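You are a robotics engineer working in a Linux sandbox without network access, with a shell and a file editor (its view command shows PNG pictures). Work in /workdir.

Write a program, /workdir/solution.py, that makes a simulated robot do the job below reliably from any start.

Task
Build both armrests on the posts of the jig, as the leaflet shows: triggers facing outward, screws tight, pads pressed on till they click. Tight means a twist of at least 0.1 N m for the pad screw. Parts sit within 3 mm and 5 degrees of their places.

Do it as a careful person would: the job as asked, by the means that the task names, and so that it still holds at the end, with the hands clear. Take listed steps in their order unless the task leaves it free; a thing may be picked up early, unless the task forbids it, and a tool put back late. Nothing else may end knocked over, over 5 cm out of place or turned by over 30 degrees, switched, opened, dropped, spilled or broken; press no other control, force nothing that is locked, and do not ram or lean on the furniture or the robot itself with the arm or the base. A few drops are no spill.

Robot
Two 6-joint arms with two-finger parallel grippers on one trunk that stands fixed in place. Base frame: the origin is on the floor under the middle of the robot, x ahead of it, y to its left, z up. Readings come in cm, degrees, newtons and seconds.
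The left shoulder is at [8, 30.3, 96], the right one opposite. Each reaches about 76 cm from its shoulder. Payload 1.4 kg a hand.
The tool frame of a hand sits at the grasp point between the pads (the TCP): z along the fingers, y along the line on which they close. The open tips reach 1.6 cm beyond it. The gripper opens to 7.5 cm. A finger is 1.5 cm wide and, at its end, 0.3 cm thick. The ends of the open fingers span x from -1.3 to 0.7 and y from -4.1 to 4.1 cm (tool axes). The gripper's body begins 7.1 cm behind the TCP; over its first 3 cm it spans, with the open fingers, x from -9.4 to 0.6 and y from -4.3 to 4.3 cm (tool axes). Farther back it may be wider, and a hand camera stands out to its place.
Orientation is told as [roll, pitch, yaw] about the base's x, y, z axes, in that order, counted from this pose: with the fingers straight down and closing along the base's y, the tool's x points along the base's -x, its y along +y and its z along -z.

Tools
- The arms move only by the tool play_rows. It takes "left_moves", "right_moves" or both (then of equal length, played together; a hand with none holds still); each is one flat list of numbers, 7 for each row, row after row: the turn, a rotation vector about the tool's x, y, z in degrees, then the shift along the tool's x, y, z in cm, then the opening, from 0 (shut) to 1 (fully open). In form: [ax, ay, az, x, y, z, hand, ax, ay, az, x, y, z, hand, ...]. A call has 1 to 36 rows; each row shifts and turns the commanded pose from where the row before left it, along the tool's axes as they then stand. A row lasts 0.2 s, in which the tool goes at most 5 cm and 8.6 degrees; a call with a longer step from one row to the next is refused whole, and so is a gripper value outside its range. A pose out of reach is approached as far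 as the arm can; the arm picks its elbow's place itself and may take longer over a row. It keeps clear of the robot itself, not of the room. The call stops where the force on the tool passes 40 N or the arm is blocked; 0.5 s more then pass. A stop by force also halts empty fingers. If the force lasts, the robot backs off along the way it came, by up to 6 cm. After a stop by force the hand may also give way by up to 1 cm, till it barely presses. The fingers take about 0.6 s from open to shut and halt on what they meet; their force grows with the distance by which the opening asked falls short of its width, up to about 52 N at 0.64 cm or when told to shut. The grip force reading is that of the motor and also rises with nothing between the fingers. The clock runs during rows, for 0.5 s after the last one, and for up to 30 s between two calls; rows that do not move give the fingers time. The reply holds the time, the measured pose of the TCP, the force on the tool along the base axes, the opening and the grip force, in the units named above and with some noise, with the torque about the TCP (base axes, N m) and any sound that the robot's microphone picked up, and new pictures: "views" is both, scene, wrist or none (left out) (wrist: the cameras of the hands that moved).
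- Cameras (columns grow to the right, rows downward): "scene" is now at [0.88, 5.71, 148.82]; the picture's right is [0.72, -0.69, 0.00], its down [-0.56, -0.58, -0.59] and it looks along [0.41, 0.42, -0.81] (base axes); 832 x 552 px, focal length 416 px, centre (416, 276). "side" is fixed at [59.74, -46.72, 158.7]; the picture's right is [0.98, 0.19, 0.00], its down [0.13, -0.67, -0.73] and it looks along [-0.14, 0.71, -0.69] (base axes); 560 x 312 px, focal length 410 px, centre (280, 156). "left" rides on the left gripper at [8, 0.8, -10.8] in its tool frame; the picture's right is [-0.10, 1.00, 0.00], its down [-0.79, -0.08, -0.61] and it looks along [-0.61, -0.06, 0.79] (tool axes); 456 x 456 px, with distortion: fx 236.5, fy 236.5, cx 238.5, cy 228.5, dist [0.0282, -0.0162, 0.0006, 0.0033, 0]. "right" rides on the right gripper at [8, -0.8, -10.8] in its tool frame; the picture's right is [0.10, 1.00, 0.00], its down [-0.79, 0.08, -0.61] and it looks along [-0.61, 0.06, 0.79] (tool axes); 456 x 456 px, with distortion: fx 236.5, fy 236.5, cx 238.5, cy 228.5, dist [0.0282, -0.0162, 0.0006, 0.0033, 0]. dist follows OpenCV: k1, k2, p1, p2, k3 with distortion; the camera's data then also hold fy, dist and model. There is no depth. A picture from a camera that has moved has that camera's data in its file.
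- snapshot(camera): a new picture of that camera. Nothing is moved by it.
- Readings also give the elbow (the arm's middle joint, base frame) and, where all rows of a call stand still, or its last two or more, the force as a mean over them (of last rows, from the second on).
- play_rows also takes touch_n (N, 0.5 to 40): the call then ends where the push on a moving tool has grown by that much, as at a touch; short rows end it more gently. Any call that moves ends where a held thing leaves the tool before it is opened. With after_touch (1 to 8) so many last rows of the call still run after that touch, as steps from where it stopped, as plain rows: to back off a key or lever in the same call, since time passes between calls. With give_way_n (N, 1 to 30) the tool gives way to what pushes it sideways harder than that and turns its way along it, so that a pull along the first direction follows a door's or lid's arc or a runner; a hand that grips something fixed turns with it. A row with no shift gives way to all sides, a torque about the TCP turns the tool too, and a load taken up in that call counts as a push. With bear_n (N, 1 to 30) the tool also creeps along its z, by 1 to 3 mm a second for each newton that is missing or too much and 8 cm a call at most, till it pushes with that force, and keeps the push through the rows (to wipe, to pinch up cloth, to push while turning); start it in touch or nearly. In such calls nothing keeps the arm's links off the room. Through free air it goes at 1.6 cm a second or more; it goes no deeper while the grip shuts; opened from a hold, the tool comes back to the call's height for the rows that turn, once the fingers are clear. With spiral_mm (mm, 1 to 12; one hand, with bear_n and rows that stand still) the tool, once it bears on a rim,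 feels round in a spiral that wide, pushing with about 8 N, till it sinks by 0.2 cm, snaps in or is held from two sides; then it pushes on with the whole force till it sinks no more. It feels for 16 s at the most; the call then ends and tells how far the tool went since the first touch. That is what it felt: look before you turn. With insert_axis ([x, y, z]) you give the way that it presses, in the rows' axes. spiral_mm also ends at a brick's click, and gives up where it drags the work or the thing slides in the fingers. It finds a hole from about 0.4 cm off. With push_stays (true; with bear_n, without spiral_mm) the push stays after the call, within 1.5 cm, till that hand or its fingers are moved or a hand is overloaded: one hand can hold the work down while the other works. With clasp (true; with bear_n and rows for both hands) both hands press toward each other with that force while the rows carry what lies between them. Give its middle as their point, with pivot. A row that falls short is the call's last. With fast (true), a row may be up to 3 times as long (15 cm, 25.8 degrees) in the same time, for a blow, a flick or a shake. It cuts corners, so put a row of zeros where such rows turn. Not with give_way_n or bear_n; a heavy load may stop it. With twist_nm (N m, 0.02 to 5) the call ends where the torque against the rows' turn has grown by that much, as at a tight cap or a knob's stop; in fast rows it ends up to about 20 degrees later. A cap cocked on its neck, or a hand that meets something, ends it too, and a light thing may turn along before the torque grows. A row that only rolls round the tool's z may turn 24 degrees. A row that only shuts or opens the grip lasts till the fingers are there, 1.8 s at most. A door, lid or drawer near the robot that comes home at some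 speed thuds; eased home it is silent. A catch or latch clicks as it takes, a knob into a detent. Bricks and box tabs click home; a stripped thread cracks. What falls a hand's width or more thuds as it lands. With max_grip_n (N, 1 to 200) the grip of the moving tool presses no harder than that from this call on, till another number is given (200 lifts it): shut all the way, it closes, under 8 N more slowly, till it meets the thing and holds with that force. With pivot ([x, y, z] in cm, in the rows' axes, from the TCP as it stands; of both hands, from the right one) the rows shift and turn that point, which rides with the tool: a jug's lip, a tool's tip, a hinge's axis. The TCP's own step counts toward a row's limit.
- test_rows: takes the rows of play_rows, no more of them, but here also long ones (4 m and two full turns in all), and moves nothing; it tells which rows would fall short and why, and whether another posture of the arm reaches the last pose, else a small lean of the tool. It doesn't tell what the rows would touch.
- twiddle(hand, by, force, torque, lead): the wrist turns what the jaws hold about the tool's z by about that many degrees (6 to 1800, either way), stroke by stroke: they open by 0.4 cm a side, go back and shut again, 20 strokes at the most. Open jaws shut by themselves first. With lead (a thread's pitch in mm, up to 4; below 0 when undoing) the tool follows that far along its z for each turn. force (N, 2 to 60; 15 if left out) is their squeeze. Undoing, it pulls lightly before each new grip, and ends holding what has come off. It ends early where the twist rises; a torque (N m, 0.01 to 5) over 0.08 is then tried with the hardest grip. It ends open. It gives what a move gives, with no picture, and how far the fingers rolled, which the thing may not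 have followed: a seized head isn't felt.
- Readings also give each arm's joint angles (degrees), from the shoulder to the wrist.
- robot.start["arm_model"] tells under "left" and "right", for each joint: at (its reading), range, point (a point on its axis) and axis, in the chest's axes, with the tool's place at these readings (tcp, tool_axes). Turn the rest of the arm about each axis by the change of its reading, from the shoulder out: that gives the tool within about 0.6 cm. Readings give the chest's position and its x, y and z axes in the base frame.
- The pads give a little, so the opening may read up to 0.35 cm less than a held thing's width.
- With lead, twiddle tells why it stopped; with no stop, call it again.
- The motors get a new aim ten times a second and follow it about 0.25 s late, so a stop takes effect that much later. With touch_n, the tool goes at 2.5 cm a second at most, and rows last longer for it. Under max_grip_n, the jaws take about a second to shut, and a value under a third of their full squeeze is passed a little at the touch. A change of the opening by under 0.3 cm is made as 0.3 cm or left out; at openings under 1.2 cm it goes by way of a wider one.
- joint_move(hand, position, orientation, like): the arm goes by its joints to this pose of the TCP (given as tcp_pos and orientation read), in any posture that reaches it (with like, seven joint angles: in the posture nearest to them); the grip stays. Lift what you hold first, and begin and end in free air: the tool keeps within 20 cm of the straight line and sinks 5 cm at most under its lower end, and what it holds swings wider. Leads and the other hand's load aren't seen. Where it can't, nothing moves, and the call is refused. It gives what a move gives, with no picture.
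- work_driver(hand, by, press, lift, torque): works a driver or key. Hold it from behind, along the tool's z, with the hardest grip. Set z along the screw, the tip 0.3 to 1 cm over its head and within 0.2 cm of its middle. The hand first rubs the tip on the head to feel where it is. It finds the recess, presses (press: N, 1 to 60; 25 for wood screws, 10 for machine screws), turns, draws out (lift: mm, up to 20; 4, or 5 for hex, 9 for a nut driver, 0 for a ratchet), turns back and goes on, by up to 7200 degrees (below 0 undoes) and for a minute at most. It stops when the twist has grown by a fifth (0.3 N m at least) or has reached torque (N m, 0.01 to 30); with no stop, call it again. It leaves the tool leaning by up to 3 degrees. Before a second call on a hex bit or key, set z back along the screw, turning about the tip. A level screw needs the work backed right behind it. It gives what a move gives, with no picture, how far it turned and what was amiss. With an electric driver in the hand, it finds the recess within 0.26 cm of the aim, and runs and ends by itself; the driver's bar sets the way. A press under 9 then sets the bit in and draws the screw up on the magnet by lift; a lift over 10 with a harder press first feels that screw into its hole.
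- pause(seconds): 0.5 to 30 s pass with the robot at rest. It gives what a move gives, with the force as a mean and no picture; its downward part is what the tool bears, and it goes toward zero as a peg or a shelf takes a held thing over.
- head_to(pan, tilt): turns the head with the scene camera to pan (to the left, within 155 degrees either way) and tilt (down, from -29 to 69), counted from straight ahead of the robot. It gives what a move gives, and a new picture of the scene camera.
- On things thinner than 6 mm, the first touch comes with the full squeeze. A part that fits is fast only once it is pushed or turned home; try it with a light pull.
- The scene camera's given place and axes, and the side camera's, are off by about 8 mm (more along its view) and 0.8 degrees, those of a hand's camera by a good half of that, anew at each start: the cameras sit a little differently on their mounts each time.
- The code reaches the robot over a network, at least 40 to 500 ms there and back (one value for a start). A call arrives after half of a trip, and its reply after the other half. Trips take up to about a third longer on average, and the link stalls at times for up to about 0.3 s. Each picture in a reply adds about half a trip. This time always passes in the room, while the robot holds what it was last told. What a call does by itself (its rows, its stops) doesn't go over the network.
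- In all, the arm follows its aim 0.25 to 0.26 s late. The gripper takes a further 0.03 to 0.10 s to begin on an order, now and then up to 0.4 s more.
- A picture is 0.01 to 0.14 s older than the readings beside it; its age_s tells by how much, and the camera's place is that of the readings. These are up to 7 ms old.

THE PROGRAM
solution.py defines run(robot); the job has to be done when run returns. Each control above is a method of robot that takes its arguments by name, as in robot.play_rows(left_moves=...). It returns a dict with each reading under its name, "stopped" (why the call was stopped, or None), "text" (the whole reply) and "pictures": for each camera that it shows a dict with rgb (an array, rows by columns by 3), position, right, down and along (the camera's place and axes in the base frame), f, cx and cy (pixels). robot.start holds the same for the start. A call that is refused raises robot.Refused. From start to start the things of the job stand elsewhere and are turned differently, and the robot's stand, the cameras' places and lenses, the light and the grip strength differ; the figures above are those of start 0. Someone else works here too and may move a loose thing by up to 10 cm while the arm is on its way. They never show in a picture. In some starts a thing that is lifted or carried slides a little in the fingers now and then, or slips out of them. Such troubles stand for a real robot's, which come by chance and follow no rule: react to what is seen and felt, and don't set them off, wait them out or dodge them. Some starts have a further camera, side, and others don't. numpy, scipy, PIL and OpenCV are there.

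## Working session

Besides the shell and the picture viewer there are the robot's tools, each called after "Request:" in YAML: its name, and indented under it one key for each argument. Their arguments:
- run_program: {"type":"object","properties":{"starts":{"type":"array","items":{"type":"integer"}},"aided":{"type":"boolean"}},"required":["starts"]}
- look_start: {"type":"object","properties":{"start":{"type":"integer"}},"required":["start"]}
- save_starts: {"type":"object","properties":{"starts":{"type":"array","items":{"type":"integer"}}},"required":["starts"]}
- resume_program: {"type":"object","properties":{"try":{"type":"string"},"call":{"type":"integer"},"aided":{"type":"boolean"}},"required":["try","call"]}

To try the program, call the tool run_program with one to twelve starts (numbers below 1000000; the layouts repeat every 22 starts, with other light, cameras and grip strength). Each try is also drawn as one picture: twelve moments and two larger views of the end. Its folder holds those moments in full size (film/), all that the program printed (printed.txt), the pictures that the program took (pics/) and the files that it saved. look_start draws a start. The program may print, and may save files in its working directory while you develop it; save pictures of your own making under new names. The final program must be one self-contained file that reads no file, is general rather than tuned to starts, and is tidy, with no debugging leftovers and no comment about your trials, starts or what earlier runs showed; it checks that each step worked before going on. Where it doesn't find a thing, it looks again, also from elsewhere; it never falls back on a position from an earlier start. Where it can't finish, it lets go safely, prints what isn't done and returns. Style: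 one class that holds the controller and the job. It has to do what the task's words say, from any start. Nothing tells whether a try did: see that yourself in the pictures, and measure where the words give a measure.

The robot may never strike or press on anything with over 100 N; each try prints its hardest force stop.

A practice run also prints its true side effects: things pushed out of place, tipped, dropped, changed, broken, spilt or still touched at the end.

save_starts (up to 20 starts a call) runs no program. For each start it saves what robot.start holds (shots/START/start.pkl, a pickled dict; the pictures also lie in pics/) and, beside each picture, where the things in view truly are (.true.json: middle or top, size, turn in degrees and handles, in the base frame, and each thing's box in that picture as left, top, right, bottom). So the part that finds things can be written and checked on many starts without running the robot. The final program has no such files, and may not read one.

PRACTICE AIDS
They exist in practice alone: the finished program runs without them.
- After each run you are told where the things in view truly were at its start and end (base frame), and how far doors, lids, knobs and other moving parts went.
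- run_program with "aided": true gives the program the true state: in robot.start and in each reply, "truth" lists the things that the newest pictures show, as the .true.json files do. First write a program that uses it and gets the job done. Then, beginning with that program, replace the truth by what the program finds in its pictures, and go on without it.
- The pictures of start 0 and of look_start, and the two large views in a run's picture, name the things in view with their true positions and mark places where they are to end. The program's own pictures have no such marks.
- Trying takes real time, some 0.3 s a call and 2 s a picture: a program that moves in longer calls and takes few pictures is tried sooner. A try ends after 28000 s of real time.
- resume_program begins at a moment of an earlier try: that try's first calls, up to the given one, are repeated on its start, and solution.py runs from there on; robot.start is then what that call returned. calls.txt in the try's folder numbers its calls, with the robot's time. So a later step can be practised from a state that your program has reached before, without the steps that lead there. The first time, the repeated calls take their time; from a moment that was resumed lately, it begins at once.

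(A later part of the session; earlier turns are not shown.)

```bash
cd /workdir && grep -h " X " runs/06[123]_start19/notes.txt | cut -c1-200; grep -h "probed\|hover\|INSERTED\|TROUBLE\|MOVE" runs/060_start15/notes.txt | awk '$1>340 && $1<590' | grep -v hover | cut -c1-150
```

```text
582 X radial [-0.16 0.99]
595 X 0.30 0 0.40 0.35 probed [-0.08 0.46 1.47] [-0.03 0.50 1.40] t1 plate [0.10 -0.00] 0 | scrubbed [-0.28 0.62 1.47] [-0.23 0.60 1.40] t2 plate [0.10 -0.00] 0
611 X -0.30 0 0.40 0.35 probed [0.00 -0.13 0.87] [0.00 -0.10 0.80] t2 plate [0.10 -0.20] 0 | scrubbed [-0.06 -0.09 0.63] [0.00 0.00 0.60] t0 plate [0.10 -0.10] 0
629 X 0 0.25 0.40 0.35 probed [-0.35 0.25 1.39] [-0.30 0.20 1.40] t3 plate [0.10 -0.10] 1 | scrubbed [-0.11 -0.02 0.76] [0.00 -0.10 0.70] t1 plate [0.10 -0.20] 1
648 X 0.30 0 0.25 0.35 probed [-0.07 0.47 1.47] [-0.10 0.50 1.40] t1 plate [0.10 -0.10] 1 | scrubbed [-0.02 0.50 1.47] [-0.10 0.50 1.40] t1 plate [0.10 -0.10] 1
663 X -0.30 0 0.25 0.35 probed [-0.02 -0.08 0.72] [0.00 0.00 0.60] t0 plate [0.10 -0.00] 1 | scrubbed [-0.05 -0.11 0.67] [0.00 0.00 0.60] t0 plate [0.20 -0.00] 1
679 X 0.20 -0.20 0.60 0.35 probed [0.11 0.32 1.10] [0.20 0.30 1.10] t1 plate [0.20 0.10] 1 | scrubbed [0.03 0.57 1.08] [0.00 0.50 1.10] t1 plate [0.10 0.30] 1
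697 X -0.20 0.20 0.60 0.35 probed [-0.24 -0.06 1.40] [-0.20 0.00 1.40] t1 plate [0.10 0.30] 1 | scrubbed [-0.28 -0.06 1.16] [-0.20 0.00 1.10] t1 plate [0.00 0.20] 2
714 X 0.45 0 0.40 0.50 probed [-0.10 0.57 1.46] [0.00 0.60 1.40] t2 plate [0.00 0.20] 2 | scrubbed [-0.14 0.75 1.47] [-0.10 0.80 1.40] t2 plate [0.00 0.20] 2
727 X -0.45 0 0.40 0.50 probed [-0.12 -0.10 1.48] [-0.10 0.00 1.40] t1 plate [0.00 0.30] 2 | scrubbed [0.01 -0.28 1.23] [0.10 -0.20 1.10] t1 plate [0.10 -0.10] 1
737 X 0 0 0.40 0.30 probed [-0.03 0.22 1.44] [0.00 0.30 1.40] t1 plate [0.10 -0.10] 1 | scrubbed [-0.11 0.41 1.47] [-0.10 0.40 1.40] t1 plate [0.10 -0.10] 1
585 X radial [-0.22 0.98]
599 X 0.30 0 1 0.35 probed [-0.06 0.35 1.43] [-0.03 0.30 1.40] t1 plate [0.10 -0.00] 0 | scrubbed [-0.15 0.39 1.43] [-0.13 0.40 1.40] t1 plate [0.10 -0.00] 0
616 X 0.30 0 2 0.35 probed [0.08 0.06 0.74] [0.10 0.00 0.60] t0 plate [0.30 0.10] 7 | scrubbed [0.05 0.14 0.58] [0.00 0.10 0.60] t1 plate [0.30 0.20] 7
633 X 0 0.25 1 0.35 probed [-0.32 -0.00 1.30] [-0.20 -0.10 1.10] t2 plate [0.20 -0.00] 7 | scrubbed [-0.17 -0.12 0.81] [0.00 -0.10 0.60] t1 plate [0.30 -0.20] 5
650 X 0 -0.25 2 0.35 probed [0.13 0.34 1.45] [0.20 0.20 1.40] t1 plate [0.30 -0.10] 5 | scrubbed [0.27 0.21 1.36] [0.40 0.10 1.40] t1 plate [0.30 -0.00] 5
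664 X 0.20 -0.20 1.50 0.35 probed [0.16 0.46 1.35] [0.20 0.30 1.40] t1 plate [0.30 -0.00] 5 | scrubbed [0.13 0.34 1.29] [0.20 0.20 1.40] t1 plate [0.30 -0.00] 5
684 X 0.45 0 1.50 0.50 probed [-0.28 0.88 1.38] [-0.20 0.80 1.40] t1 plate [0.30 -0.00] 5 | scrubbed [-0.14 0.29 1.28] [-0.10 0.30 1.40] t2 plate [0.30 -0.00] 5
696 X -0.60 0 1.50 0.50 probed [0.09 -0.43 1.41] [0.10 -0.40 1.40] t1 plate [0.30 -0.00] 5 | scrubbed [0.08 -0.41 1.38] [0.10 -0.40 1.40] t1 plate [0.30 -0.00] 5
712 X 0.10 0 1.50 0.30 probed [-0.17 0.52 1.41] [-0.10 0.50 1.40] t1 plate [0.20 -0.00] 5 | scrubbed [0.00 -0.05 0.66] [0.10 0.00 0.60] t0 plate [0.30 -0.10] 3
731 X 0.10 0 0.70 0.30 probed [-0.16 0.43 1.40] [-0.20 0.40 1.40] t3 plate [0.20 -0.00] 4 | scrubbed [0.06 -0.08 0.81] [0.00 0.10 0.70] t5 plate [0.10 0.10] 3
764 X radial [-0.19 -0.98]
778 X 0.30 0 1 0.35 probed [-0.00 0.08 0.75] [0.10 -0.00 0.70] t3 plate [-0.00 0.10] 0 | scrubbed [-0.00 -0.06 0.55] [0.00 -0.10 0.60] t1 plate [0.00 0.00] 0
796 X 0.30 0 2 0.35 probed [0.05 -0.01 0.71] [0.00 0.10 0.60] t1 plate [-0.00 0.10] 0 | scrubbed [-0.12 -0.08 0.50] [0.00 -0.10 0.60] t1 plate [0.00 0.00] 0
810 X 0 0.25 1 0.35 probed [0.16 -0.17 1.17] [0.20 -0.00 1.10] t2 plate [-0.00 0.10] 0 | scrubbed [0.19 -0.17 1.11] [0.30 -0.00 1.10] t2 plate [0.10 0.00] 1
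827 X 0 -0.25 2 0.35 probed [-0.34 -0.14 1.45] [-0.30 -0.30 1.40] t2 plate [0.10 0.00] 1 | scrubbed [-0.30 0.08 1.32] [-0.20 -0.10 1.40] t2 plate [0.10 0.00] 1
841 X 0.20 -0.20 1.50 0.35 probed [-0.33 -0.09 1.33] [-0.30 -0.10 1.40] t2 plate [0.10 0.00] 1 | scrubbed [-0.31 -0.17 1.33] [-0.20 -0.20 1.40] t2 plate [0.10 0.00] 1
858 X 0.45 0 1.50 0.50 probed [-0.20 -0.48 1.48] [-0.20 -0.40 1.40] t2 plate [0.10 0.00] 1 | scrubbed [-0.19 -0.39 1.10] [-0.20 -0.30 1.10] t1 plate [-0.10 -0.10] -1
875 X -0.60 0 1.50 0.50 probed [-0.03 0.35 1.40] [0.00 0.40 1.40] t2 plate [-0.10 -0.20] -1 | scrubbed [0.05 0.56 1.27] [0.00 0.50 1.40] t1 plate [-0.10 -0.20] -1
895 X 0.10 0 1.50 0.30 probed [0.06 -0.08 0.58] [-0.06 0.00 0.60] t0 plate [-0.10 -0.10] -1 | scrubbed [-0.05 -0.09 0.50] [0.00 -0.10 0.60] t1 plate [-0.10 -0.20] -1
908 X 0.10 0 0.70 0.30 probed [0.03 0.00 0.70] [0.00 -0.00 0.60] t0 plate [0.00 -0.10] 0 | scrubbed [0.02 -0.13 0.63] [0.00 -0.10 0.60] t0 plate [-0.10 -0.20] -1
925 X -0.12 0 1.50 0.30 probed [-0.02 0.05 0.82] [0.10 0.10 0.80] t2 plate [0.00 0.00] 0 | scrubbed [-0.01 0.06 0.59] [0.00 -0.00 0.60] t0 plate [0.00 0.00] 0
944 X 0.30 0.15 1.50 0.45 probed [-0.11 -0.76 1.42] [0.00 -0.60 1.40] t2 plate [0.00 -0.10] 0 | scrubbed [0.09 -0.06 0.58] [0.00 -0.00 0.60] t0 plate [0.00 0.00] 1
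348 probed [0.05 -0.08 0.80]
353 INSERTED spring 0.94 [0.05 0.10]
355 MOVE spring [37 27] right 3.01 (-1, 'spring') False [59 65 65 2.96 80 -8.95] [20 31 101 0.37 82 -6.46]
388 probed [-0.23 0.35 0.82]
411 probed [-0.07 -0.07 0.84]
425 probed [-0.04 0.11 0.81]
444 probed [-0.11 0.23 0.87]
466 probed [0.02 -0.02 0.91]
482 probed [-0.11 0.10 0.89]
499 probed [-0.05 0.00 0.89]
523 probed [0.03 0.21 0.85]
550 probed [-0.03 -0.04 0.99]
563 probed [-0.05 0.19 0.95]
584 probed [0.04 -0.06 0.50]
589 INSERTED spring 0.87 [0.03 0.13]
```

```bash
cd /workdir && cat src/b2_models.py && cat src/b4_detect.py
```

```text
# ---------------------------------------------------------------- how things look: lists of convex pieces

def prism(x0, x1, y0, y1, z0, z1, corner=0.0, bevel=0.0):
    """Corners of a box with rounded upright edges and rounded rims."""
    arc = np.radians(np.linspace(0, 90, 6 if corner > 0.5 else 4 if corner else 1))
    rims = [(bevel * (1 - np.sin(a)), bevel * (1 - np.cos(a))) for a in np.radians([0, 30, 60, 90] if bevel else [0])]
    return np.array([[(x1 if sx > 0 else x0) - sx * (corner - (corner - inset) * np.cos(a)),
                      (y1 if sy > 0 else y0) - sy * (corner - (corner - inset) * np.sin(a)), z]
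                     for rise, inset in rims for z in (z0 + rise, z1 - rise)
                     for sx in (1, -1) for sy in (1, -1) for a in arc])


def disc(x, y, z, radius):
    a = np.linspace(0, 2 * np.pi, 24, endpoint=False)
    return np.c_[x + radius * np.cos(a), y + radius * np.sin(a), np.full(24, z)]


def rod(x, y, z0, z1, radius, top_radius=None):
    return np.vstack([disc(x, y, z0, radius), disc(x, y, z1, top_radius or radius)])


def piece(*corners, outline=True, solid=True):
    """A convex solid, or a flat mark on one. Solids hide what lies behind them."""
    points = np.vstack(corners)
    solid = solid and np.linalg.svd(points - points.mean(0), compute_uv=False)[2] > 1e-6
    planes = np.unique(ConvexHull(points).equations.round(4), axis=0) if solid else None
    centre = (points.min(0) + points.max(0)) / 2
    return Record(points=points, planes=planes, outline=outline, centre=centre, radius=norm(points - centre).max())


def slab(x0, x1, y0, y1, z0, z1, corner=0.0):
    """A box whose top face shows against its sides."""
    return [piece(prism(x0, x1, y0, y1, z0, z1, corner)), piece(prism(x0, x1, y0, y1, z1, z1, corner))]


def post_pieces(side):
    top = prism(-1.61, 1.61, 6.29, 7.71, 9.5, 9.5) * [1, side, 1]
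    holes = [piece(disc(0, z, 7.92 * side, 0.22)[:, [0, 2, 1]]) for z in np.linspace(3.96, 8.38, 5)]
    return [piece(prism(-1.8, 1.8, 6.1, 7.91, 1.96, 9.04) * [1, side, 1], top), piece(top)] + holes


def column_pieces():
    walls = [(-1.89, 1.89, 1.22, 4.79, 6, 8.4), (1.13, 1.89, 0.74, 1.3, 6, 8.4), (-1.89, -1.13, -0.1, 1.3, 6, 8.4), (-1.89, 1.89, -0.1, 1.3, 6, 6.8)]
    return ([piece(prism(-1.5, 1.5, -2.39, 2.39, 0, 6, 0.2)), piece(prism(-1.89, 1.89, -4.79, 4.79, 6, 8.4), solid=False),
             piece(prism(-1.13, 1.13, -1.22, 1.22, 8.4, 8.4)), piece(disc(0, 3.6, 8.4, 0.31)), piece(disc(0, -3.6, 8.4, 0.31))]
            + [piece(prism(*wall) * [1, side, 1], outline=False) for wall in walls for side in (1, -1)])


def finger_pieces():
    levels = [np.array([[0.61, 0, z], [0.61, thick, z], [back, inner, z], [back, inner + 0.26, z]])
              for z, thick, back, inner in [(1.47, 0.25, -0.43, 0), (1.14, 0.34, -0.8, 0), (-0.06, 0.55, -1.76, 0),
                                            (-1.26, 0.75, -2.87, 0.07), (-2.46, 1.23, -4.16, 0.19)]]
    return [piece(upper, lower, outline='rim') for upper, lower in zip(levels, levels[1:])]


PAD_TOP = prism(-2.77, 2.77, -10.01, 10.01, -1, PAD_HEIGHT, 1.79, 0.84)
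SHINY = ('spring', 'screw')
MODELS = {
    'jig': (slab(-6, 6, -12.5, 12.5, 0.1, 1.35) + slab(-4, 4, -1.17, 1.17, 2.2, 2.65) + slab(-14.03, -11.02, -8, 8, 0, 1.55)
            + [piece(prism(-2.15, 2.15, -7.9, 7.9, 1.5, 1.96)), piece(prism(-5.73, -4.46, -2.27, 2.27, 1.5, 1.5))]
            + [piece(disc(x, y, 1.47, 0.39)) for x in (-4.8, 4.8) for y in (-11.32, 11.32)]
            + [piece(disc(x, 0, 2.65, 0.39)) for x in (-3.1, 3.1)]
            + [piece(disc(-12.52, y, 1.55, 0.28)) for y in (-5.4, -1.8, 1.8, 5.4)] + post_pieces(1) + post_pieces(-1)),
    'column': column_pieces(),
    'trigger': slab(-2.43, -0.28, -1.19, 1.19, 0, 1.45) + [
        piece(prism(-0.28, 0.92, -0.68, 0.68, 0, 1.45)), piece(prism(0.92, 2.43, -1.18, 1.18, 0, 1.45, 0.25, 0.25)),
        piece(disc(-1.35, 0, 1.45, 0.65))],
    'spring': [piece(rod(0, 0, 0, 1.82, 0.59))],
    'plate': [piece(prism(-1.98, 1.98, -7, 7, 0, 0.2)), piece(prism(-1.98, -1.78, -7, 7, 0, 1.08)), piece(prism(1.78, 1.98, -7, 7, 0, 1.08)),
              piece(disc(0, 0, 0.2, 0.72)), piece(disc(0, 3.6, 0.2, 0.41)), piece(disc(0, -3.6, 0.2, 0.41))],
    'screw': [piece(rod(0, 0, 0, 0.32, 0.47), disc(0, 0, 0.44, 0.2), outline='rim'),
              piece(rod(0, 0, -1.25, 0, 0.245), disc(0, 0, -1.4, 0.13), outline='rim')],
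    'pad': [piece(PAD_TOP[PAD_TOP[:, 2] > 1], prism(-2.77, 2.77, -10.01, 10.01, 0, 0, 1.79))],
    'driver': [piece(prism(-2.1, 2.1, -2.09, 2.09, 11.4, 22, 0.59, 0.56)), piece(rod(0, 0, 8.77, 9.58, 0.68, 1.45), disc(0, 0, 11.4, 1.45)),
               piece(rod(0, 0, 0.89, 8.8, 0.32), disc(0, 0, 0.04, 0.07)),
               piece(prism(-2.91, -1.2, -0.38, 0.38, 9.99, 10.85)), piece(prism(1.2, 2.08, -0.38, 0.38, 9.99, 10.85))],
    'holder': slab(-3.24, 3.7, -13.71, 5.22, 0, 7.04) + [piece(disc(0, 0, 7.04, 0.37)), piece(rod(0, -8.5, 7.5, 19.6, 1.5), outline=False)],
    'block': [],
    'finger': finger_pieces(),
    'finger base': [piece(prism(-4.2, 0.7, 0, 1.3, -2.6, -2.6), prism(-7.4, 0.7, 0, 2.3, -4.6, -4.6), outline=False),
                    piece(prism(-9.6, 0.8, 0, 2.5, -6.4, -4.6), outline=False)],
    'palm': [piece(prism(-9.7, 0.9, -4.6, 4.6, -8.8, -5.2), outline=False), piece(rod(-4.4, 0, -20, -8.8, 3.2), outline=False)],
    'camera': [piece(prism(7, 10.4, -2.2, 2.2, -13.7, -10.3), outline=False), piece(prism(-2, 8, -1, 1, -12.7, -11.5), outline=False)],
    'upper arm': [piece(prism(-4.5, 4.5, -5.5, 5.5, -4, 31), outline=False)],
    'forearm': [piece(prism(-10, 0, -5, 5, -3, 8), prism(-9.5, -2.5, -4.5, 4.5, 8, 28), outline=False)],
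    'wrist': [piece(prism(-4, 4, -4.5, 4.5, -3, 11), outline=False), piece(prism(-9.7, -4, -3, 3, 4.4, 10.4), outline=False)],
}



# ---------------------------------------------------------------- finding loose parts

# Colour against the mat, its spread, and the cell size (cm) at which a part is searched for.
LOOKS = {
    'pad': ([0.16, 0.13, -1.15], [0.05, 0.06, 0.4], 0.5),
    'column': ([0.16, 0.13, -0.95], [0.05, 0.06, 0.5], 0.4),
    'plate': ([0.21, -0.1, 0.05], [0.045, 0.08, 0.55], 0.3),
    'trigger': ([0.72, -0.43, -0.5], [0.17, 0.22, 0.6], 0.2),
    'screw': ([0.21, -0.14, -0.2], [0.06, 0.07, 0.7], 0.1),
    'spring': ([0.15, 0.06, -0.3], [0.05, 0.06, 0.9], 0.1),
}
YELLOW = -0.5


def likeness(colour, kind):
    """How much of each colour is that of a part; small parts are seen blended with the mat."""
    mean, spread = np.float32(LOOKS[kind][:2])
    share = np.clip(colour[..., :1] / mean[0], 0, 1) if kind in SHINY else np.float32([1])
    return share[..., 0] / (1 + (((colour - share * mean) / spread) ** 2).sum(-1) ** 2 / 25)


def silhouettes(view, items, margin):
    mask = np.zeros(view.rgb.shape[:2], np.uint8)
    for item in items:
        local = inv(world(view.camera)) @ world(item)
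        for part in MODELS[item.kind]:
            corners = apply(local, part.points)
            if corners[:, 2].min() > 1:
                cv2.fillConvexPoly(mask, cv2.convexHull(pixels(view, corners).round().astype(np.int32)), 1)
    return cv2.dilate(mask, np.ones((2 * margin + 1,) * 2))


def stencil(kind, pose, eye, middle, cell, half):
    """Weights that favour a part's silhouette, as the eye sees it on a level plane, and those of a band round it."""
    mask = np.zeros((2 * half + 1,) * 2, np.uint8)
    for part in MODELS[kind]:
        rays = apply(pose, part.points) - eye
        corners = (eye + rays * (middle[2] - eye[2]) / np.minimum(rays[:, 2:], -1) - middle)[:, :2] / cell + half
        cv2.fillConvexPoly(mask, cv2.convexHull((16 * corners).round().astype(np.int32)), 1, shift=4)
    band = cv2.dilate(mask, cv2.getStructuringElement(cv2.MORPH_ELLIPSE, (9, 9))) - cv2.dilate(mask, np.ones((3, 3)))
    return np.float32(mask / mask.sum()), np.float32(band / max(band.sum(), 1))


def detect(view, kind, known, centre, reach, count, rests=1):
    """The likeliest poses of a kind of part on the table near a place, as (score, pose), best first."""
    cell, eye = LOOKS[kind][2], world(view.camera)[:3, 3]
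    corners = np.vstack([part.points for part in MODELS[kind]])
    size = np.ptp(corners, axis=0)
    height = TABLE + (0.4 if kind == 'screw' else size[2] / 2)
    half = int(0.75 * size.max() / cell) + 6
    steps = np.arange(-int(reach / cell) - 2 * half, int(reach / cell) + 2 * half + 1) * cell
    spots = np.dstack([*np.meshgrid(centre[0] + steps, centre[1] + steps), np.full((len(steps),) * 2, height)])
    uv = project(view, spots.reshape(-1, 3)).reshape(len(steps), -1, 2).astype(np.float32)
    covered = silhouettes(view, known + view.robot_parts, 2) > 0
    alike = likeness(view.colour, kind)
    busy = np.maximum(alike, (0.9 if kind in SHINY else 0.5) * np.clip(view.colour[..., 0] / 0.15, 0, 1))
    busy *= np.clip((view.colour[..., 1] - YELLOW) / 0.2, 0, 1) if kind in SHINY else 1
    alike, busy = (cv2.remap(np.float32(np.where(covered, 0.15, layer)), uv, None, cv2.INTER_LINEAR, borderValue=0.15)
                   for layer in (alike, busy))
    width = np.sqrt(size.min() * size.max()) / cell
    blobs = cv2.GaussianBlur(alike, (0, 0), 0.3 * width) - cv2.GaussianBlur(busy, (0, 0), 0.9 * width)
    blobs[norm(spots[..., :2] - centre[:2]) > reach] = 0

    def match(at, rest, yaw, slack):
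        window = tuple(slice(k - half - slack, k + half + slack + 1) for k in at)
        inside, band = stencil(kind, flat(*spots[at][:2], yaw) @ rest, eye, spots[at], cell, half)
        scores = cv2.matchTemplate(alike[window], inside, cv2.TM_CCORR) - cv2.matchTemplate(busy[window], band, cv2.TM_CCORR)
        _, score, _, place = cv2.minMaxLoc(scores)
        return score, (at[0] + place[1] - slack, at[1] + place[0] - slack), rest, yaw

    found = []
    for _ in range(count):
        seed = np.unravel_index(blobs.argmax(), blobs.shape)
        if blobs[seed] < 0.06:
            break
        best = max((match(seed, rest, yaw, half // 2) for rest, period in RESTS[kind][:rests] for yaw in range(0, period, 12)), key=first)
        for turn in (6, 3, 2):
            best = max((match(best[1], best[2], best[3] + k * turn, half // 6) for k in (-2, -1, 0, 1, 2)), key=first)
        found.append((best[0], flat(*spots[best[1]][:2], best[3]) @ best[2]))
        blobs[norm(spots - spots[seed]) < 0.6 * size.min() + 0.3] = 0
        blobs[(abs(apply(inv(found[-1][1]), spots)[..., :2]) < size[:2] / 2 + 0.2 * size.max() + 0.4).all(-1)
              & (norm(spots[..., :2] - found[-1][1][:2, 3]) < size.max())] = 0
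    found.sort(key=first, reverse=True)
    return [(score, pose) for k, (score, pose) in enumerate(found)
            if all(norm(pose[:2, 3] - better[:2, 3]) > 0.8 * size.min() + 0.3 for _, better in found[:k])]


def loosened(kind, pose, sigma, pivot=None, parent=None):
    """A body that a fit may shift and turn about a pivot."""
    pivot = pose if pivot is None else pivot
    return body(kind, inv(pivot) @ pose, body('block', pivot, parent, sigma))


def resting(kind, pose, spread=0.6, turn=6):
    """A body that may slide and turn on the table."""
    part = loosened(kind, pose, [spread, spread, 0.04, 0.15, 0.15, turn], shift(*pose[:3, 3]))
    part.loose = True
    return part


def brightness(view, pose, points):
    uv = project(view, apply(pose, points)).astype(np.float32)
    return cv2.remap(view.colour[..., 2], uv[None], None, cv2.INTER_LINEAR, borderMode=cv2.BORDER_REPLICATE)[0]


def turned_right(view, kind, pose):
    """Of a pose and its half turn, the one in which a column's slot or a trigger's cup lies where the picture has it."""
    def evidence(option):
        if kind == 'column':
            gap, wall = ([[x, y, 8.4] for x in (1.35, 1.5, 1.65) for y in ys] for ys in (np.linspace(-0.5, 0.5, 5), (-2, -1.6, 1.6, 2)))
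        else:
            gap, wall = disc(-1.35, 0, 1.45, 0.35), disc(-1.35, 0, 1.45, 0.9)
        return abs(brightness(view, option, gap) - np.median(brightness(view, option, wall))).mean()

    return max(pose, pose @ rot(Z, 180), key=evidence) if kind in ('column', 'trigger') else pose


def recognise(view, kind, pose, known):
    """Fit a part's outline from a rough pose; returns the pose, and the share of the outline that lies on edges."""
    part = resting(kind, turned_right(view, kind, pose), turn=20 if kind == 'screw' else 6)
    seen, share = fit([(view, part)], known + [part], (3, 3, 2, 2) if kind in SHINY else (6, 5, 4, 3, 2, 2), 3)[0]
    return turned_right(view, kind, world(part)), share * (seen > 10)


def in_view(view, points, others, margin=0.5):
    uv = project(view, points)
    inside = (uv > 30).all(1) & (uv < np.array(view.rgb.shape[1::-1]) - 30).all(1)
    return inside & ~hidden(points, world(view.camera)[:3, 3], [(item, margin) for item in others + view.robot_parts])


def clutter(view, plate, others):
    """How strongly something stands out against the floor of a plate, and where along the plate that is."""
    x, y = np.meshgrid(np.arange(-1.6, 1.65, 0.1), np.arange(-6.8, 6.85, 0.1))
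    floor = np.c_[x.ravel(), y.ravel(), np.full(x.size, 0.2)]
    grey = brightness(view, plate.pose, floor).reshape(x.shape)
    plain = np.minimum(np.hypot(x, y) - 0.72, np.hypot(x, abs(y) - 3.6) - 0.41) > 0.25
    plain &= in_view(view, apply(plate.pose, floor), others, 0.3).reshape(x.shape)
    odd = plain * np.minimum(abs(grey - median_filter(grey, (55, 1), mode='mirror')), 0.5)
    odd = cv2.GaussianBlur(odd, (0, 0), 3.5, borderType=cv2.BORDER_CONSTANT)
    return odd.max(), y.ravel()[odd.argmax()]


def patches(view, mask, least, height):
    """For each patch of at least so many pixels in a mask, where its rays meet a level plane."""
    _, labels, stats, _ = cv2.connectedComponentsWithStats(mask.astype(np.uint8))
    return [on_plane(view, np.argwhere(labels == k)[:, ::-1], height) for k in np.nonzero(stats[1:, 4] >= least)[0] + 1]


def zone(pose, *boxes):
    """Room that the arms keep out of."""
    item = body('block', pose)
    item.boxes = boxes
    return item
```

```bash
cd /workdir && cat slips.py; timeout 500 python3 slips.py 49 | cut -c1-220
```

```text
from off2 import *
from multiprocessing import Pool
def one(run):
    try: L=pickle.load(open(run+'/log.pkl','rb'))
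    except Exception: return []
    out=[]
    for i in range(2,len(L)):
        c,k,d,st=L[i];s=d.get('stopped') or ''
        if 'left the tool' in s:
            h='left' if 'left hand' in s else 'right';held=L[i-1][3].get(h,{}).get('held') or st[h]['held']
            j=i-1
            while j>0 and not ('max_grip_n' in L[j][1]): j-=1
            if 'max_grip_n' in k: j=i
            p,p0=np.array(d[h+'_tcp_pos']),np.array(L[j][2].get(h+'_tcp_pos',[0,0,0]))
            out.append('%s %s +%dcalls t=%.1f moved %.0f z=%.0f'%(run[5:].replace('_start','_'),held,i-j,d['time_s']-L[j][2].get('time_s',0),norm(p-p0),p[2]))
    return out
if __name__=='__main__':
    runs=[r for r in sorted(glob.glob('runs/0[4-9]*')) if int(r[5:8])>=int(sys.argv[1])]
    print(len(runs),' | '.join(sum(Pool(4).map(one,runs),[])))
51 053_7 plate +6calls t=23.0 moved 36 z=80 | 054_9 column +1calls t=1.7 moved 4 z=86 | 056_12 column +1calls t=1.6 moved 4 z=86 | 056_14 None +0calls t=0.0 moved 0 z=76 | 060_12 screw +2calls t=5.8 moved 10 z=81 | 060_1
```

```bash
cd /workdir && timeout 500 python3 slips.py 49 | tr '|' '\n'
```

```text
51 053_7 plate +6calls t=23.0 moved 36 z=80 
 054_9 column +1calls t=1.7 moved 4 z=86 
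 056_12 column +1calls t=1.6 moved 4 z=86 
 056_14 None +0calls t=0.0 moved 0 z=76 
 060_12 screw +2calls t=5.8 moved 10 z=81 
 060_14 None +0calls t=0.0 moved 0 z=76 
 060_18 plate +2calls t=6.1 moved 23 z=94 
 060_7 column +1calls t=2.2 moved 4 z=86 
 060_7 plate +2calls t=5.4 moved 18 z=90 
 060_7 pad +1calls t=2.6 moved 4 z=80 
 063_19 screw +160calls t=253.0 moved 27 z=91
```

```bash
cd /workdir && awk '$1>680 && $1<900' runs/060_start20/notes.txt | grep " bit\| run\|TIGHT\|out \|!!" | cut -c1-110 | head -70
```

```text
681   out [0.10 0.23 2.57]
707 bit [-0.11 0.06 0.54]
710   run 11.00 [0.22 1.28 -0.83] 0.02 [0.1, 0.5, 6.9]
712   run 11.00 [0.59 1.00 -0.80] 0.01 [1.1, 0.7, 7.5]
714   run 11.75 [0.66 1.00 -0.82] 0.01 [0.1, 1.0, 7.2]
716   run 12.50 [0.73 0.84 -0.90] 0.05 [-0.1, 0.3, 7.9]
718   run 12.50 [0.70 0.77 -0.91] 0.04 [-0.1, 0.1, 7.3]
720   run 13.25 [0.70 0.78 -0.97] 0.02 [0.7, 1.5, 7.8]
722   run 14.00 [0.69 0.80 -1.03] 0.00 [1.3, 1.8, 9.0]
724   run 14.75 [0.58 0.72 -1.08] -0.02 [0.0, 1.7, 9.6]
726   run 15.00 [0.52 0.55 -1.08] -0.02 [0.4, 0.6, 10.6]
728   run 15.00 [0.53 0.52 -1.09] 0.00 [0.4, 0.1, 10.8]
730   run 15.00 [0.53 0.50 -1.09] -0.02 [0.3, 0.8, 12.0]
732   run 15.00 [0.54 0.47 -1.06] -0.02 [0.2, 1.6, 11.2]
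734   run 15.00 [0.56 0.45 -1.05] 0.01 [1.8, 2.7, 7.3]
735 !! stopped stopped in row 1 (right hand): the arm was blocked; the commanded pose is now the measured one 
737   run 14.25 [0.53 0.41 -1.04] 0.00 [-0.6, -0.7, 10.8]
738 !! stopped stopped in row 1 (right hand): the arm was blocked; the commanded pose is now the measured one 
740   run 13.50 [0.53 0.37 -0.98] 0.01 [-0.7, 0.0, 7.8]
744 run False [0.78 -0.29 -0.27] [0.02, 0.02, 0.01]
745   out [0.73 -0.27 1.83]
756 bit [-0.10 0.15 0.15]
763 bit [-0.08 0.21 0.28]
774 bit [-0.03 0.11 0.48]
777   run 11.00 [0.04 0.40 -0.63] 0.19 [2.3, 0.7, 5.5]
779 !! stopped None ['heard: click']
779   run 11.00 [0.06 0.38 -0.70] 0.28 [3.1, 0.2, 9.1]
783 run True [0.06 -0.01 -0.11] [-0.03, -0.05, -0.01]
784   out [0.11 0.26 2.07]
784 TIGHT 1 3.60
798 bit [-0.06 0.04 0.62]
801   run 11.00 [0.04 -0.23 -0.03] 0.02 [1.2, 1.2, 6.1]
803   run 11.00 [0.02 -0.17 -0.30] -0.02 [1.3, 0.9, 6.2]
805   run 11.00 [0.04 -0.20 -0.59] 0.17 [0.3, -0.4, 7.8]
807 !! stopped None ['heard: click']
807   run 11.00 [-0.10 -0.22 -0.64] 0.29 [0.7, -0.9, 10.8]
811 run True [0.01 0.20 -0.14] [-0.03, -0.03, -0.01]
812   out [-0.14 -0.08 1.83]
812 TIGHT -1 3.60
829 bit [0.02 -0.02 0.57]
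832   run 11.00 [0.00 -0.41 -0.08] 0.00 [1.4, 0.8, 6.9]
834   run 11.00 [0.02 -0.36 -0.41] 0.02 [1.4, -1.1, 6.9]
836   run 11.00 [-0.07 -0.36 -0.64] 0.23 [1.3, -0.2, 7.2]
838 !! stopped None ['heard: click']
838   run 11.00 [-0.11 -0.33 -0.68] 0.37 [1.6, -0.8, 9.5]
842 run True [-0.11 0.15 -0.19] [-0.02, 0.0, 0.0]
843   out [-0.21 -0.36 1.41]
843 TIGHT -1 -3.60
```

```bash
cd /workdir && cat runs/05[46]_*/notes.txt runs/060_*/notes.txt | grep INSERTED | tr -d '[]' | python3 -c "
import sys,numpy as np,collections
D=collections.defaultdict(list)
for l in sys.stdin:
    w=l.split();D[w[2]].append([float(x) for x in w[3:6]])
np.set_printoptions(precision=2,suppress=True)
for k,v in D.items():
    v=np.array(v);print(k,len(v),'share',np.sort(v[:,0])[:4],'beside',np.sort(v[:,1])[-4:],'over',np.sort(v[:,2])[:2],np.sort(v[:,2])[-4:])
"; sed -n 1,200p src/b3_vision.py | grep -n "^def \|^[A-Z_]* =" ; sed -n '/^def body/,/^def /p' src/b3_vision.py
```

```text
column 61 share [0.83 0.84 0.85 0.87] beside [0.06 0.06 0.07 0.07] over [-0.06 -0.06] [-0.01 -0.01 -0.01  0.01]
trigger 58 share [0.84 0.85 0.85 0.86] beside [0.1  0.1  0.1  0.12] over [0.04 0.04] [0.08 0.08 0.09 0.09]
spring 55 share [0.74 0.78 0.81 0.82] beside [0.12 0.13 0.13 0.14] over [-0.21  0.03] [0.13 0.13 0.13 0.14]
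plate 52 share [0.77 0.83 0.86 0.87] beside [0.15 0.2  0.21 0.22] over [-0.06 -0.06] [0.08 0.08 0.09 0.09]
screw 81 share [0.5  0.54 0.58 0.58] beside [0.27 0.27 0.3  0.33] over [0.57 0.58] [0.94 0.94 0.94 0.96]
pad 15 share [0.28 0.87 0.87 0.9 ] beside [0.21 0.34 0.36 0.44] over [0.04 0.07] [0.15 0.15 0.16 0.2 ]
4:def body(kind, pose, parent=None, sigma=None):
9:def world(item):
14:def lineage(item):
18:def finger_bodies(hand, opening):
22:def picture_pose(picture):
29:def against_mat(rgb):
40:def make_view(picture, camera, robot_parts):
50:def distort(view, xy):
57:def pixels(view, points):
62:def project(view, points):
66:def on_plane(view, uv, height):
76:def hidden(points, eye, blockers):
98:def outline_points(view, item, others):
136:def edge_profiles(image, uv, normals, reach):
147:def edge_strength(view, item, uv, normals, reach):
159:def find_edges(view, item, uv, normals, reach, slide):
178:def edge_slopes(view, spots, normals):
185:def information(view, item, others):
194:def step_slopes(view, item, points, normals, free):
def body(kind, pose, parent=None, sigma=None):
    """Something with a pose, given in its parent's frame; sigma says how far a fit may shift and turn it."""
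    return Record(kind=kind, pose=pose, usual=pose, parent=parent, sigma=sigma, step=np.zeros(6), loose=False, sure=False, tries=0)


def world(item):
```

```bash
cd /workdir && cat > t3.py <<'E'
from sim import *
D=setup(4);D.things=[t for t in D.things if not t.loose]
R=np.random.default_rng(0).uniform
def search(arm,p,opening,lean,n=60000,low=.1):
    h,t,l=R(-180,180,n),R(-70,75,n),R(-lean,lean,n)
    T=rot(Z,h)@rot(X,l)@rot(Y,-t)@FINGERS_DOWN
    mid=apply(T,[.1,0,1.1]);lo=apply(T,np.array([[x,y,1.55] for x in(.65,-.45) for y in(-opening/2-.3,opening/2+.3)]))[...,2].min(1)
    T=shift(p[0]-mid[:,0],p[1]-mid[:,1],TABLE+low-lo)@T
    q=inverse(arm,T);ok=np.nonzero(joint_room(q)>0)[0]
    if not len(ok): return print('none')
    g=np.concatenate([D.clearance(arm,q[ok[k:k+200]],opening,table=False,partner=False,spare=.8) for k in range(0,len(ok),200)])
    for k in np.argsort(-g)[:3]: print('  gap %.2f'%g[k],'h%.0f t%.0f l%.0f'%(h[ok[k]],t[ok[k]],l[ok[k]]),fmt(q[ok[k]]),len(ok))
L=D.arms['left']
for op,lean in((1.6,1),(1.6,25),(1.6,45)):
    print(op,lean);search(L,[68,8.5],op,lean)
for p in ([68,7],[68.5,7],[68,10],[68,12]):
    print(p);search(L,p,0,80)
E
time python3 t3.py
```

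```text
1.6 1
  gap -0.51 h-57 t49 l-0 [13 83 30 28 58 -32] 3639
  gap -0.52 h-57 t50 l-0 [12 80 35 24 57 -32] 3639
  gap -0.52 h-57 t51 l-1 [12 80 36 23 56 -32] 3639
1.6 25
  gap 0.01 h-33 t47 l-24 [11 84 28 25 58 1.25] 4169
  gap -0.00 h-31 t49 l-24 [11 79 41 15 59 3.80] 4169
  gap -0.01 h-35 t47 l-24 [11 86 25 27 57 -0.28] 4169
1.6 45
  gap 0.12 h-26 t44 l-29 [11 84 30 24 59 9.18] 6213
  gap 0.11 h-25 t44 l-29 [10 85 28 25 59 9.60] 6213
  gap 0.09 h-27 t44 l-26 [11 83 31 24 61 6.57] 6213
[68, 7]
  gap -0.04 h78 t-23 l-35 [10 85 32 28 66 88] 9163
  gap -0.05 h76 t-26 l-38 [9.41 87 30 27 61 86] 9163
  gap -0.05 h72 t-22 l-38 [9.94 88 26 31 63 83] 9163
[68.5, 7]
  gap 0.11 h78 t-22 l-39 [11 81 41 20 68 89] 8914
  gap 0.11 h82 t-26 l-35 [10 84 34 26 66 92] 8914
  gap 0.09 h83 t-27 l-37 [10 82 40 19 64 92] 8914
[68, 10]
  gap 0.06 h84 t-9 l-27 [12 81 32 39 84 95] 9937
  gap 0.04 h86 t-5 l-27 [14 81 32 41 89 98] 9937
  gap 0.03 h84 t-16 l-27 [10 84 27 41 76 94] 9937
[68, 12]
  gap 0.06 h85 t-14 l-27 [8.88 81 34 38 78 94] 10303
  gap 0.05 h83 t-9 l-27 [10 78 37 37 83 93] 10303
  gap 0.05 h87 t-18 l-25 [8.04 83 29 41 74 95] 10303
real	0m11.032s
user	0m10.992s
sys	0m0.168s
```

```bash
cd /workdir && cp -r src src_v5 && cat > e1.py <<'E'
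from ed import *
between('c_motion.py','    def scrub(','    def hoist(','''    def scrub(self, arm, point, centre, radius):
        """Rub a point of the tool lightly round a place, with the shoulder and the wrist alone, so that it drops into any hole there."""
        q, used, count = self.joints(arm), [1, 3, 4], np.arange(25)
        places = apply(forward(arm, q + NUDGES), point)
        spiral = radius * np.minimum(count / 16, 6 - count / 4) * np.exp(0.25j * np.pi * count)
        spots = np.c_[centre[0] + spiral.real, centre[1] + spiral.imag, np.full(len(count), places[0, 2] - 0.1)]
        path = np.tile(q, (len(count), 1))
        path[:, used] += np.linalg.solve((places[1:] - places[0])[used].T / NUDGES.max(), (spots - places[0]).T).T
        self.drive(arm, path, learn=0, shake=False, push=(point, [0, 0, -1.2]))

''')
between('f_job.py','    def enter(','    def seat_pad(','''    def upper_hole(self, seat):
        """How far the plate's hole lies beside a screw's seat in the column."""
        spots = apply(inv(seat.host.pose) @ seat.post.parts['plate'].pose, PARTS['plate'].marks)
        return min(spots[:, :2] - seat.offset[:2, 3], key=norm)

    def enter(self, arm, seat, release=None):
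        """Feel the held part into the mouth of its seat, and on to the height at which it is to be let go, if one is given."""
        part, screw = seat.part, arm.held.kind == 'screw'
        self.approach(arm, seat)
        for aside in self.feel_about(arm, seat):
            # As the wrist yields, a screw's tip skids the way that the fingers point.
            aim = aside + 0.6 * self.upper_hole(seat) - 0.11 * (inv(seat.host.pose) @ self.tool(arm))[:2, 2] if screw else aside
            self.hover(arm, seat, part.mouth, aim, 0.7 + part.entry - part.mouth, 0.12 + part.entry - part.mouth)
            height = self.miss(arm, seat)[2]
            self.probe(arm, self.tip(arm), height - part.mouth + 0.33, height - part.entry - 0.1)
            self.note('probed', self.miss(arm, seat), np.array(aim, float))
            if self.sink(arm, seat, release):
                return
            for radius in part.rubs:
                self.measure(arm, seat.host)
                centre = aside + self.upper_hole(seat) if screw and self.miss(arm, seat)[2] > part.entry - 0.12 else aside
                before = self.miss(arm, seat)
                self.scrub(arm, self.tip(arm), apply(self.over(arm, seat, 0, centre), self.tip(arm)), radius)
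                self.note('rubbed', before, np.array(centre, float), self.miss(arm, seat))
                if self.sink(arm, seat, release):
                    return
            self.hoist(arm, self.tip(arm), part.entry + 0.45 - self.miss(arm, seat)[2])
        raise Trouble('the %s does not go in' % arm.held.kind)

    def sink(self, arm, seat, release):
        """Whether the held part is in the mouth of its seat and goes on to the height of its release."""
        height = self.miss(arm, seat)[2]
        if height > seat.part.mouth - 0.16:
            return False
        if release and height > release + 0.1:
            self.probe(arm, self.tip(arm), height - release, 0)
        return not release or self.miss(arm, seat)[2] < min(release + 0.25, seat.part.mouth - 0.22)

''')
between('f_job.py','    def insert(','    def misfit(','''    def insert(self, arm, seat, grasp):
        """Put the held part into its seat and let go of it; if it does not rest there as it should, take it again."""
        thing = arm.held
        for attempt in range(3):
            if attempt:
                thing.pose = flat(*thing.pose[:2, 3], yaw_of(thing.pose), max(thing.pose[2, 3], (seat.host.pose @ seat.offset)[2, 3] + grasp.release))
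                self.pick(arm, thing, grasp)
            if thing.kind == 'pad':
                self.seat_pad(arm, seat)
            else:
                self.enter(arm, seat, grasp.release)
            if thing.kind == 'column':
                self.slide_down(arm, seat)
            elif thing.kind == 'plate':
                self.hover(arm, seat, 0.35, highest=0.13, lowest=-0.13, looks=6)
            self.note('down', self.miss(arm, seat))
            self.release(arm, [0, 0, 3.5])
            if self.seated(arm, thing, seat):
                found = to_step(inv(seat.host.pose @ seat.offset) @ thing.pose) * [1, 1, 0, 0, 0, 1] * (thing.kind in ('trigger', 'plate'))
                thing.pose = thing.usual = seat.host.pose @ seat.offset @ from_step(found) @ shift(z=seat.part.stand)
                thing.loose, seat.post.parts[seat.name] = False, thing
                return
        self.forget(thing)
        raise Trouble('the %s does not stay in its seat' % thing.kind)

    def seated(self, arm, thing, seat):
        """Whether a part is seen to rest in its seat; in doubt, the hand's camera looks again from elsewhere."""
        part = seat.part
        for look in range(3):
            thing.pose = seat.host.pose @ shift(z=part.stand) @ seat.offset
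            if look:
                options, rays = self.viewpoints(arm, top_of(thing), part.distance - 4, part.distance + 6)
                if len(options):
                    self.travel(arm, options[np.argmax(unit(rays)[:, 2] + self.random.uniform(0, 0.4, len(options)))], hold=3)
            share = self.inspect(thing, arm)
            beside, over = self.misfit(thing, seat)
            self.note('INSERTED', thing.kind, share, self.misfit(thing, seat))
            if share > 0.45 and beside < part.play and over < part.stand + 0.4:
                return True
        return False

''')
sub('g_main.py','self.insert(move.arm, move.seat, move.grasp.release)','self.insert(move.arm, move.seat, move.grasp)')
sub('f_job.py','''        self.park(self.other(arm))
        self.travel(arm, shift(z=2.5) @ tool)
''','''        self.park(self.other(arm))
        self.sounds = []
        self.travel(arm, shift(z=2.5) @ tool)
''')
sub('b1_shapes.py','''def facts(count, middle, marks, entry, mouth=None, stand=0, aim=0.05, turn=1.2, weight=0, squeeze=30, distance=19, steep=0.3):''',
'''def facts(count, middle, marks, entry, mouth=None, stand=0, aim=0.05, turn=1.2, rubs=(), play=0.3,
          weight=0, squeeze=30, distance=19, steep=0.3):''')
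sub('b1_shapes.py','''    weight, squeeze: in newtons
''','''    rubs: the radii within which it is rubbed about if it misses its hole
    play: how far beside its place it may be seen once it is let go
    weight, squeeze: in newtons
''')
sub('b1_shapes.py',"1.03, turn=5, squeeze=20)","1.03, turn=5, rubs=(0.25, 0.35), squeeze=20)")
sub('b1_shapes.py',"0.68, turn=5, distance=18","0.68, turn=5, rubs=(0.33, 0.4, 0.5), play=0.5, distance=18")
sub('b1_shapes.py',"aim=0.04, turn=0.3, weight=1.0","aim=0.04, turn=0.3, play=0.55, weight=1.0")
sub('b1_shapes.py','''class Trouble(''','''def top_of(thing):
    """A point just over the middle of a part."""
    return np.r_[apply(thing.pose, PARTS[thing.kind].middle)[:2], place_beads(thing.pose, box_beads(BOXES[thing.kind]))[:, 2].max() + 0.1]


class Trouble(''')
sub('d_look.py','''        place = apply(thing.pose, PARTS[thing.kind].middle)
        place[2] = place_beads(thing.pose, box_beads(BOXES[thing.kind]))[:, 2].max() + 0.1
''','''        place = top_of(thing)
''')
sub('d_look.py',"q = q[(joint_room(q) > 2) & (altitude(tools) > self.headroom())]","q = q[(joint_room(q) > 2) & (q[:, 2] > 40) & (altitude(tools) > self.headroom())]")
sub('d_look.py','''                if not (WORKING_AREA[0] < place[:2]).all() or not (place[:2] < WORKING_AREA[1]).all():
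''','''                on_trunk = pose[0, 3] < 17.5 and abs(pose[1, 3]) < 45
                if on_trunk or (place[:2] < WORKING_AREA[0]).any() or (place[:2] > WORKING_AREA[1]).any():
''')
sub('f_job.py',"if self.heard('click') or len(heights) > 8 and","if self.heard('click') or norm(self.miss(arm, seat)[:2]) > 0.8 or len(heights) > 8 and")
sub('f_job.py',"seated = norm(miss[:2]) < 0.25","seated = norm(miss[:2]) < 0.45")
sub('g_main.py','''    def mount(self, kind):
''','''    def mount(self, kind):
        for post in self.posts:
            for part in post.parts.values():
                part.pose = part.usual
''')
E
python3 e1.py && grep -n "self.sounds" src/*.py && python3 -c "import devb" && python3 sim.py 3 && sed -n '/^def step_slopes/,$p' src/b3_vision.py
```

```text
src/c_motion.py:7:        self.things, self.sounds, self.posts, self.doubtful = [], [], [], []
src/c_motion.py:26:        self.sounds += [line for line in reply['text'].split('\n') if line.startswith('heard')]
src/f_job.py:283:        self.sounds = []
src/f_job.py:299:        return any(word in sound for sound in self.sounds)
src/f_job.py:436:        force, most, heights, twists, self.sounds = 11.0, 15.0, [], [], []
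3 G trL~5.6 coL=0.4 coL=1.4 trL=2.3 trL=2.1 spL=1.4 spL=1.5 plL=1.8 plL=1.7 scL>6.1 scL>7.0 scL=3.4 scL~7.9 scL=3.0 scL=3.1 scL=3.0 paL=2.0 paL=0.7 [37s]
def step_slopes(view, item, points, normals, free):
    """For points on a body's outline, how many pixels it moves along its normal with each step of the free bodies."""
    spots = apply(world(item), points)
    slope, columns = edge_slopes(view, spots, normals), [np.zeros((len(spots), 0))]
    for b in free:
        sign, frame = (b in lineage(item)) - (b in lineage(view.camera)), world(b)
        columns += [sign * slope @ frame[:3, :3], sign * np.radians(np.cross(spots - frame[:3, 3], slope)) @ frame[:3, :3]]
    return np.hstack(columns)


def search(sightings, others, free, spread=2.0, reach=16, count=120):
    """Let the outlines snap to edges from many first guesses at the free bodies' steps, and keep the best outcome."""
    sigma, slopes, profiles, shares = np.concatenate([b.sigma for b in free]), [], [], []
    for view, item in sightings:
        points, normals, uv, _ = outline_points(view, item, others)
        if len(uv):
            slopes.append(step_slopes(view, item, points, normals, free) * sigma)
            profiles.append(edge_strength(view, item, uv, normals, reach))
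            shares.append(np.full(len(uv), 1 / np.sqrt(1 + len(uv) / 50)))
    if not slopes:
        return
    slopes, strength, shares = np.vstack(slopes), np.vstack(profiles), np.concatenate(shares)
    peaks = (strength >= np.roll(strength, 1, 1)) * (strength >= np.roll(strength, -1, 1)) * np.clip((strength - 0.02) / 0.08, 0, 0.85 + strength)
    offsets, rows = np.arange(strength.shape[1]) / 2 - reach, np.arange(len(slopes))
    steps = np.random.default_rng(0).normal(size=(count, len(sigma))) * np.linspace(0, 1.5 * spread, count)[:, None]
    for width in (5, 4, 3, 2, 2, 1.5, 1.5):
        lures = peaks[:, None] * np.float32(np.exp(-1.4 * ((offsets - offsets[:, None]) / width) ** 2))
        at = np.rint(2 * (steps @ slopes.T + reach)).astype(int).clip(0, len(offsets) - 1)
        found, weights = offsets[lures.argmax(2)[rows, at]], lures.max(2)[rows, at] * shares
        scores = weights.sum(1) - 5 * np.log(1 + (steps ** 2).sum(1) / 5)
        weighted = slopes.T * weights[:, None]
        steps = np.linalg.solve(weighted @ slopes + np.eye(len(sigma)) / spread, weighted @ found[..., None])[..., 0]
    for b, step in zip(free, (steps[scores.argmax()] * sigma).reshape(-1, 6)):
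        b.step = b.step + step


def fit(sightings, others, reaches=(4, 3, 2, 2), slide=0):
    """Move the free bodies till the outlines of each (view, body) pair lie on edges. Leaves each one's covariance.

    Returns for each pair how many outline points are in view and the share of them that lies on an edge."""
    free = []
    for view, item in sightings:
        free += [b for b in lineage(view.camera) + lineage(item) if b.sigma is not None and b not in free]
    prior = np.concatenate([np.broadcast_to(b.sigma, 6) for b in free] + [np.zeros(0)]) ** -2.0
    for stage, reach in enumerate(reaches):
        measured = []
        for view, item in sightings:
            points, normals, uv, _ = outline_points(view, item, others)
            found, weights = find_edges(view, item, uv, normals, reach, slide * (stage == 0)) if len(uv) else (np.zeros(0),) * 2
            measured.append((points, normals, (uv * normals).sum(1) + found, weights))
        for repeat in range(3):
            normal_matrix = np.diag(prior)
            pull = prior * np.concatenate([b.step for b in free] + [np.zeros(0)])
            results = []
            for (view, item), (points, normals, targets, weights) in zip(sightings, measured):
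                miss = (project(view, apply(world(item), points)) * normals).sum(1) - targets
                jacobian = step_slopes(view, item, points, normals, free)
                scale = 0.25 * reach + (slide if stage == repeat == 0 else 0)
                w = weights / (1 + (miss / scale) ** 2) / 0.6 ** 2
                # Blur and glare widen or narrow a whole outline a little; that says nothing of its distance.
                swell = w @ jacobian / (w.sum() + 0.25 ** -2)
                normal_matrix += jacobian.T @ (jacobian * w[:, None]) - np.outer(w @ jacobian, swell)
                pull += jacobian.T @ (w * miss) - swell * (w @ miss)
                results.append((len(miss), ((abs(miss) < 1) * (weights > 0.15)).sum() / max(len(miss), 1)))
            covariance = np.linalg.inv(normal_matrix)
            for k, (b, change) in enumerate(zip(free, (covariance @ pull).reshape(-1, 6))):
                b.step = b.step - change
                b.covariance = covariance[6 * k:6 * k + 6, 6 * k:6 * k + 6]
    return np.array(results)


def accept(item):
    """Take a fitted step over into a body's pose."""
    item.pose, item.step = item.pose @ from_step(item.step), np.zeros(6)
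```

```bash
cd /workdir && cat > e2.py <<'E'
from ed import *
sub('f_job.py','''        self.sounds = []
        self.travel(arm, shift(z=2.5) @ tool)
''','''        self.travel(arm, shift(z=2.5) @ tool)
''')
sub('f_job.py','''        thing = arm.held
        for attempt in range(3):''','''        thing, self.sounds = arm.held, []
        for attempt in range(3):''')
sub('d_look.py',"(q[:, 2] > 40)","(q[:, 2] > 34)")
E
python3 e2.py && echo '{"real":4500,"troubles":7}' > dev.json && printf "import sys;sys.path.insert(0,'/workdir')\nfrom full import run\n" > solution.py && sed -i "s/elif w\[1\]=='GATHER'/elif w[1]=='rubbed': out.append('r')\n        elif w[1]=='GATHER'/" sm.py && python3 -c "import devb"
```

```text
(no output)
```

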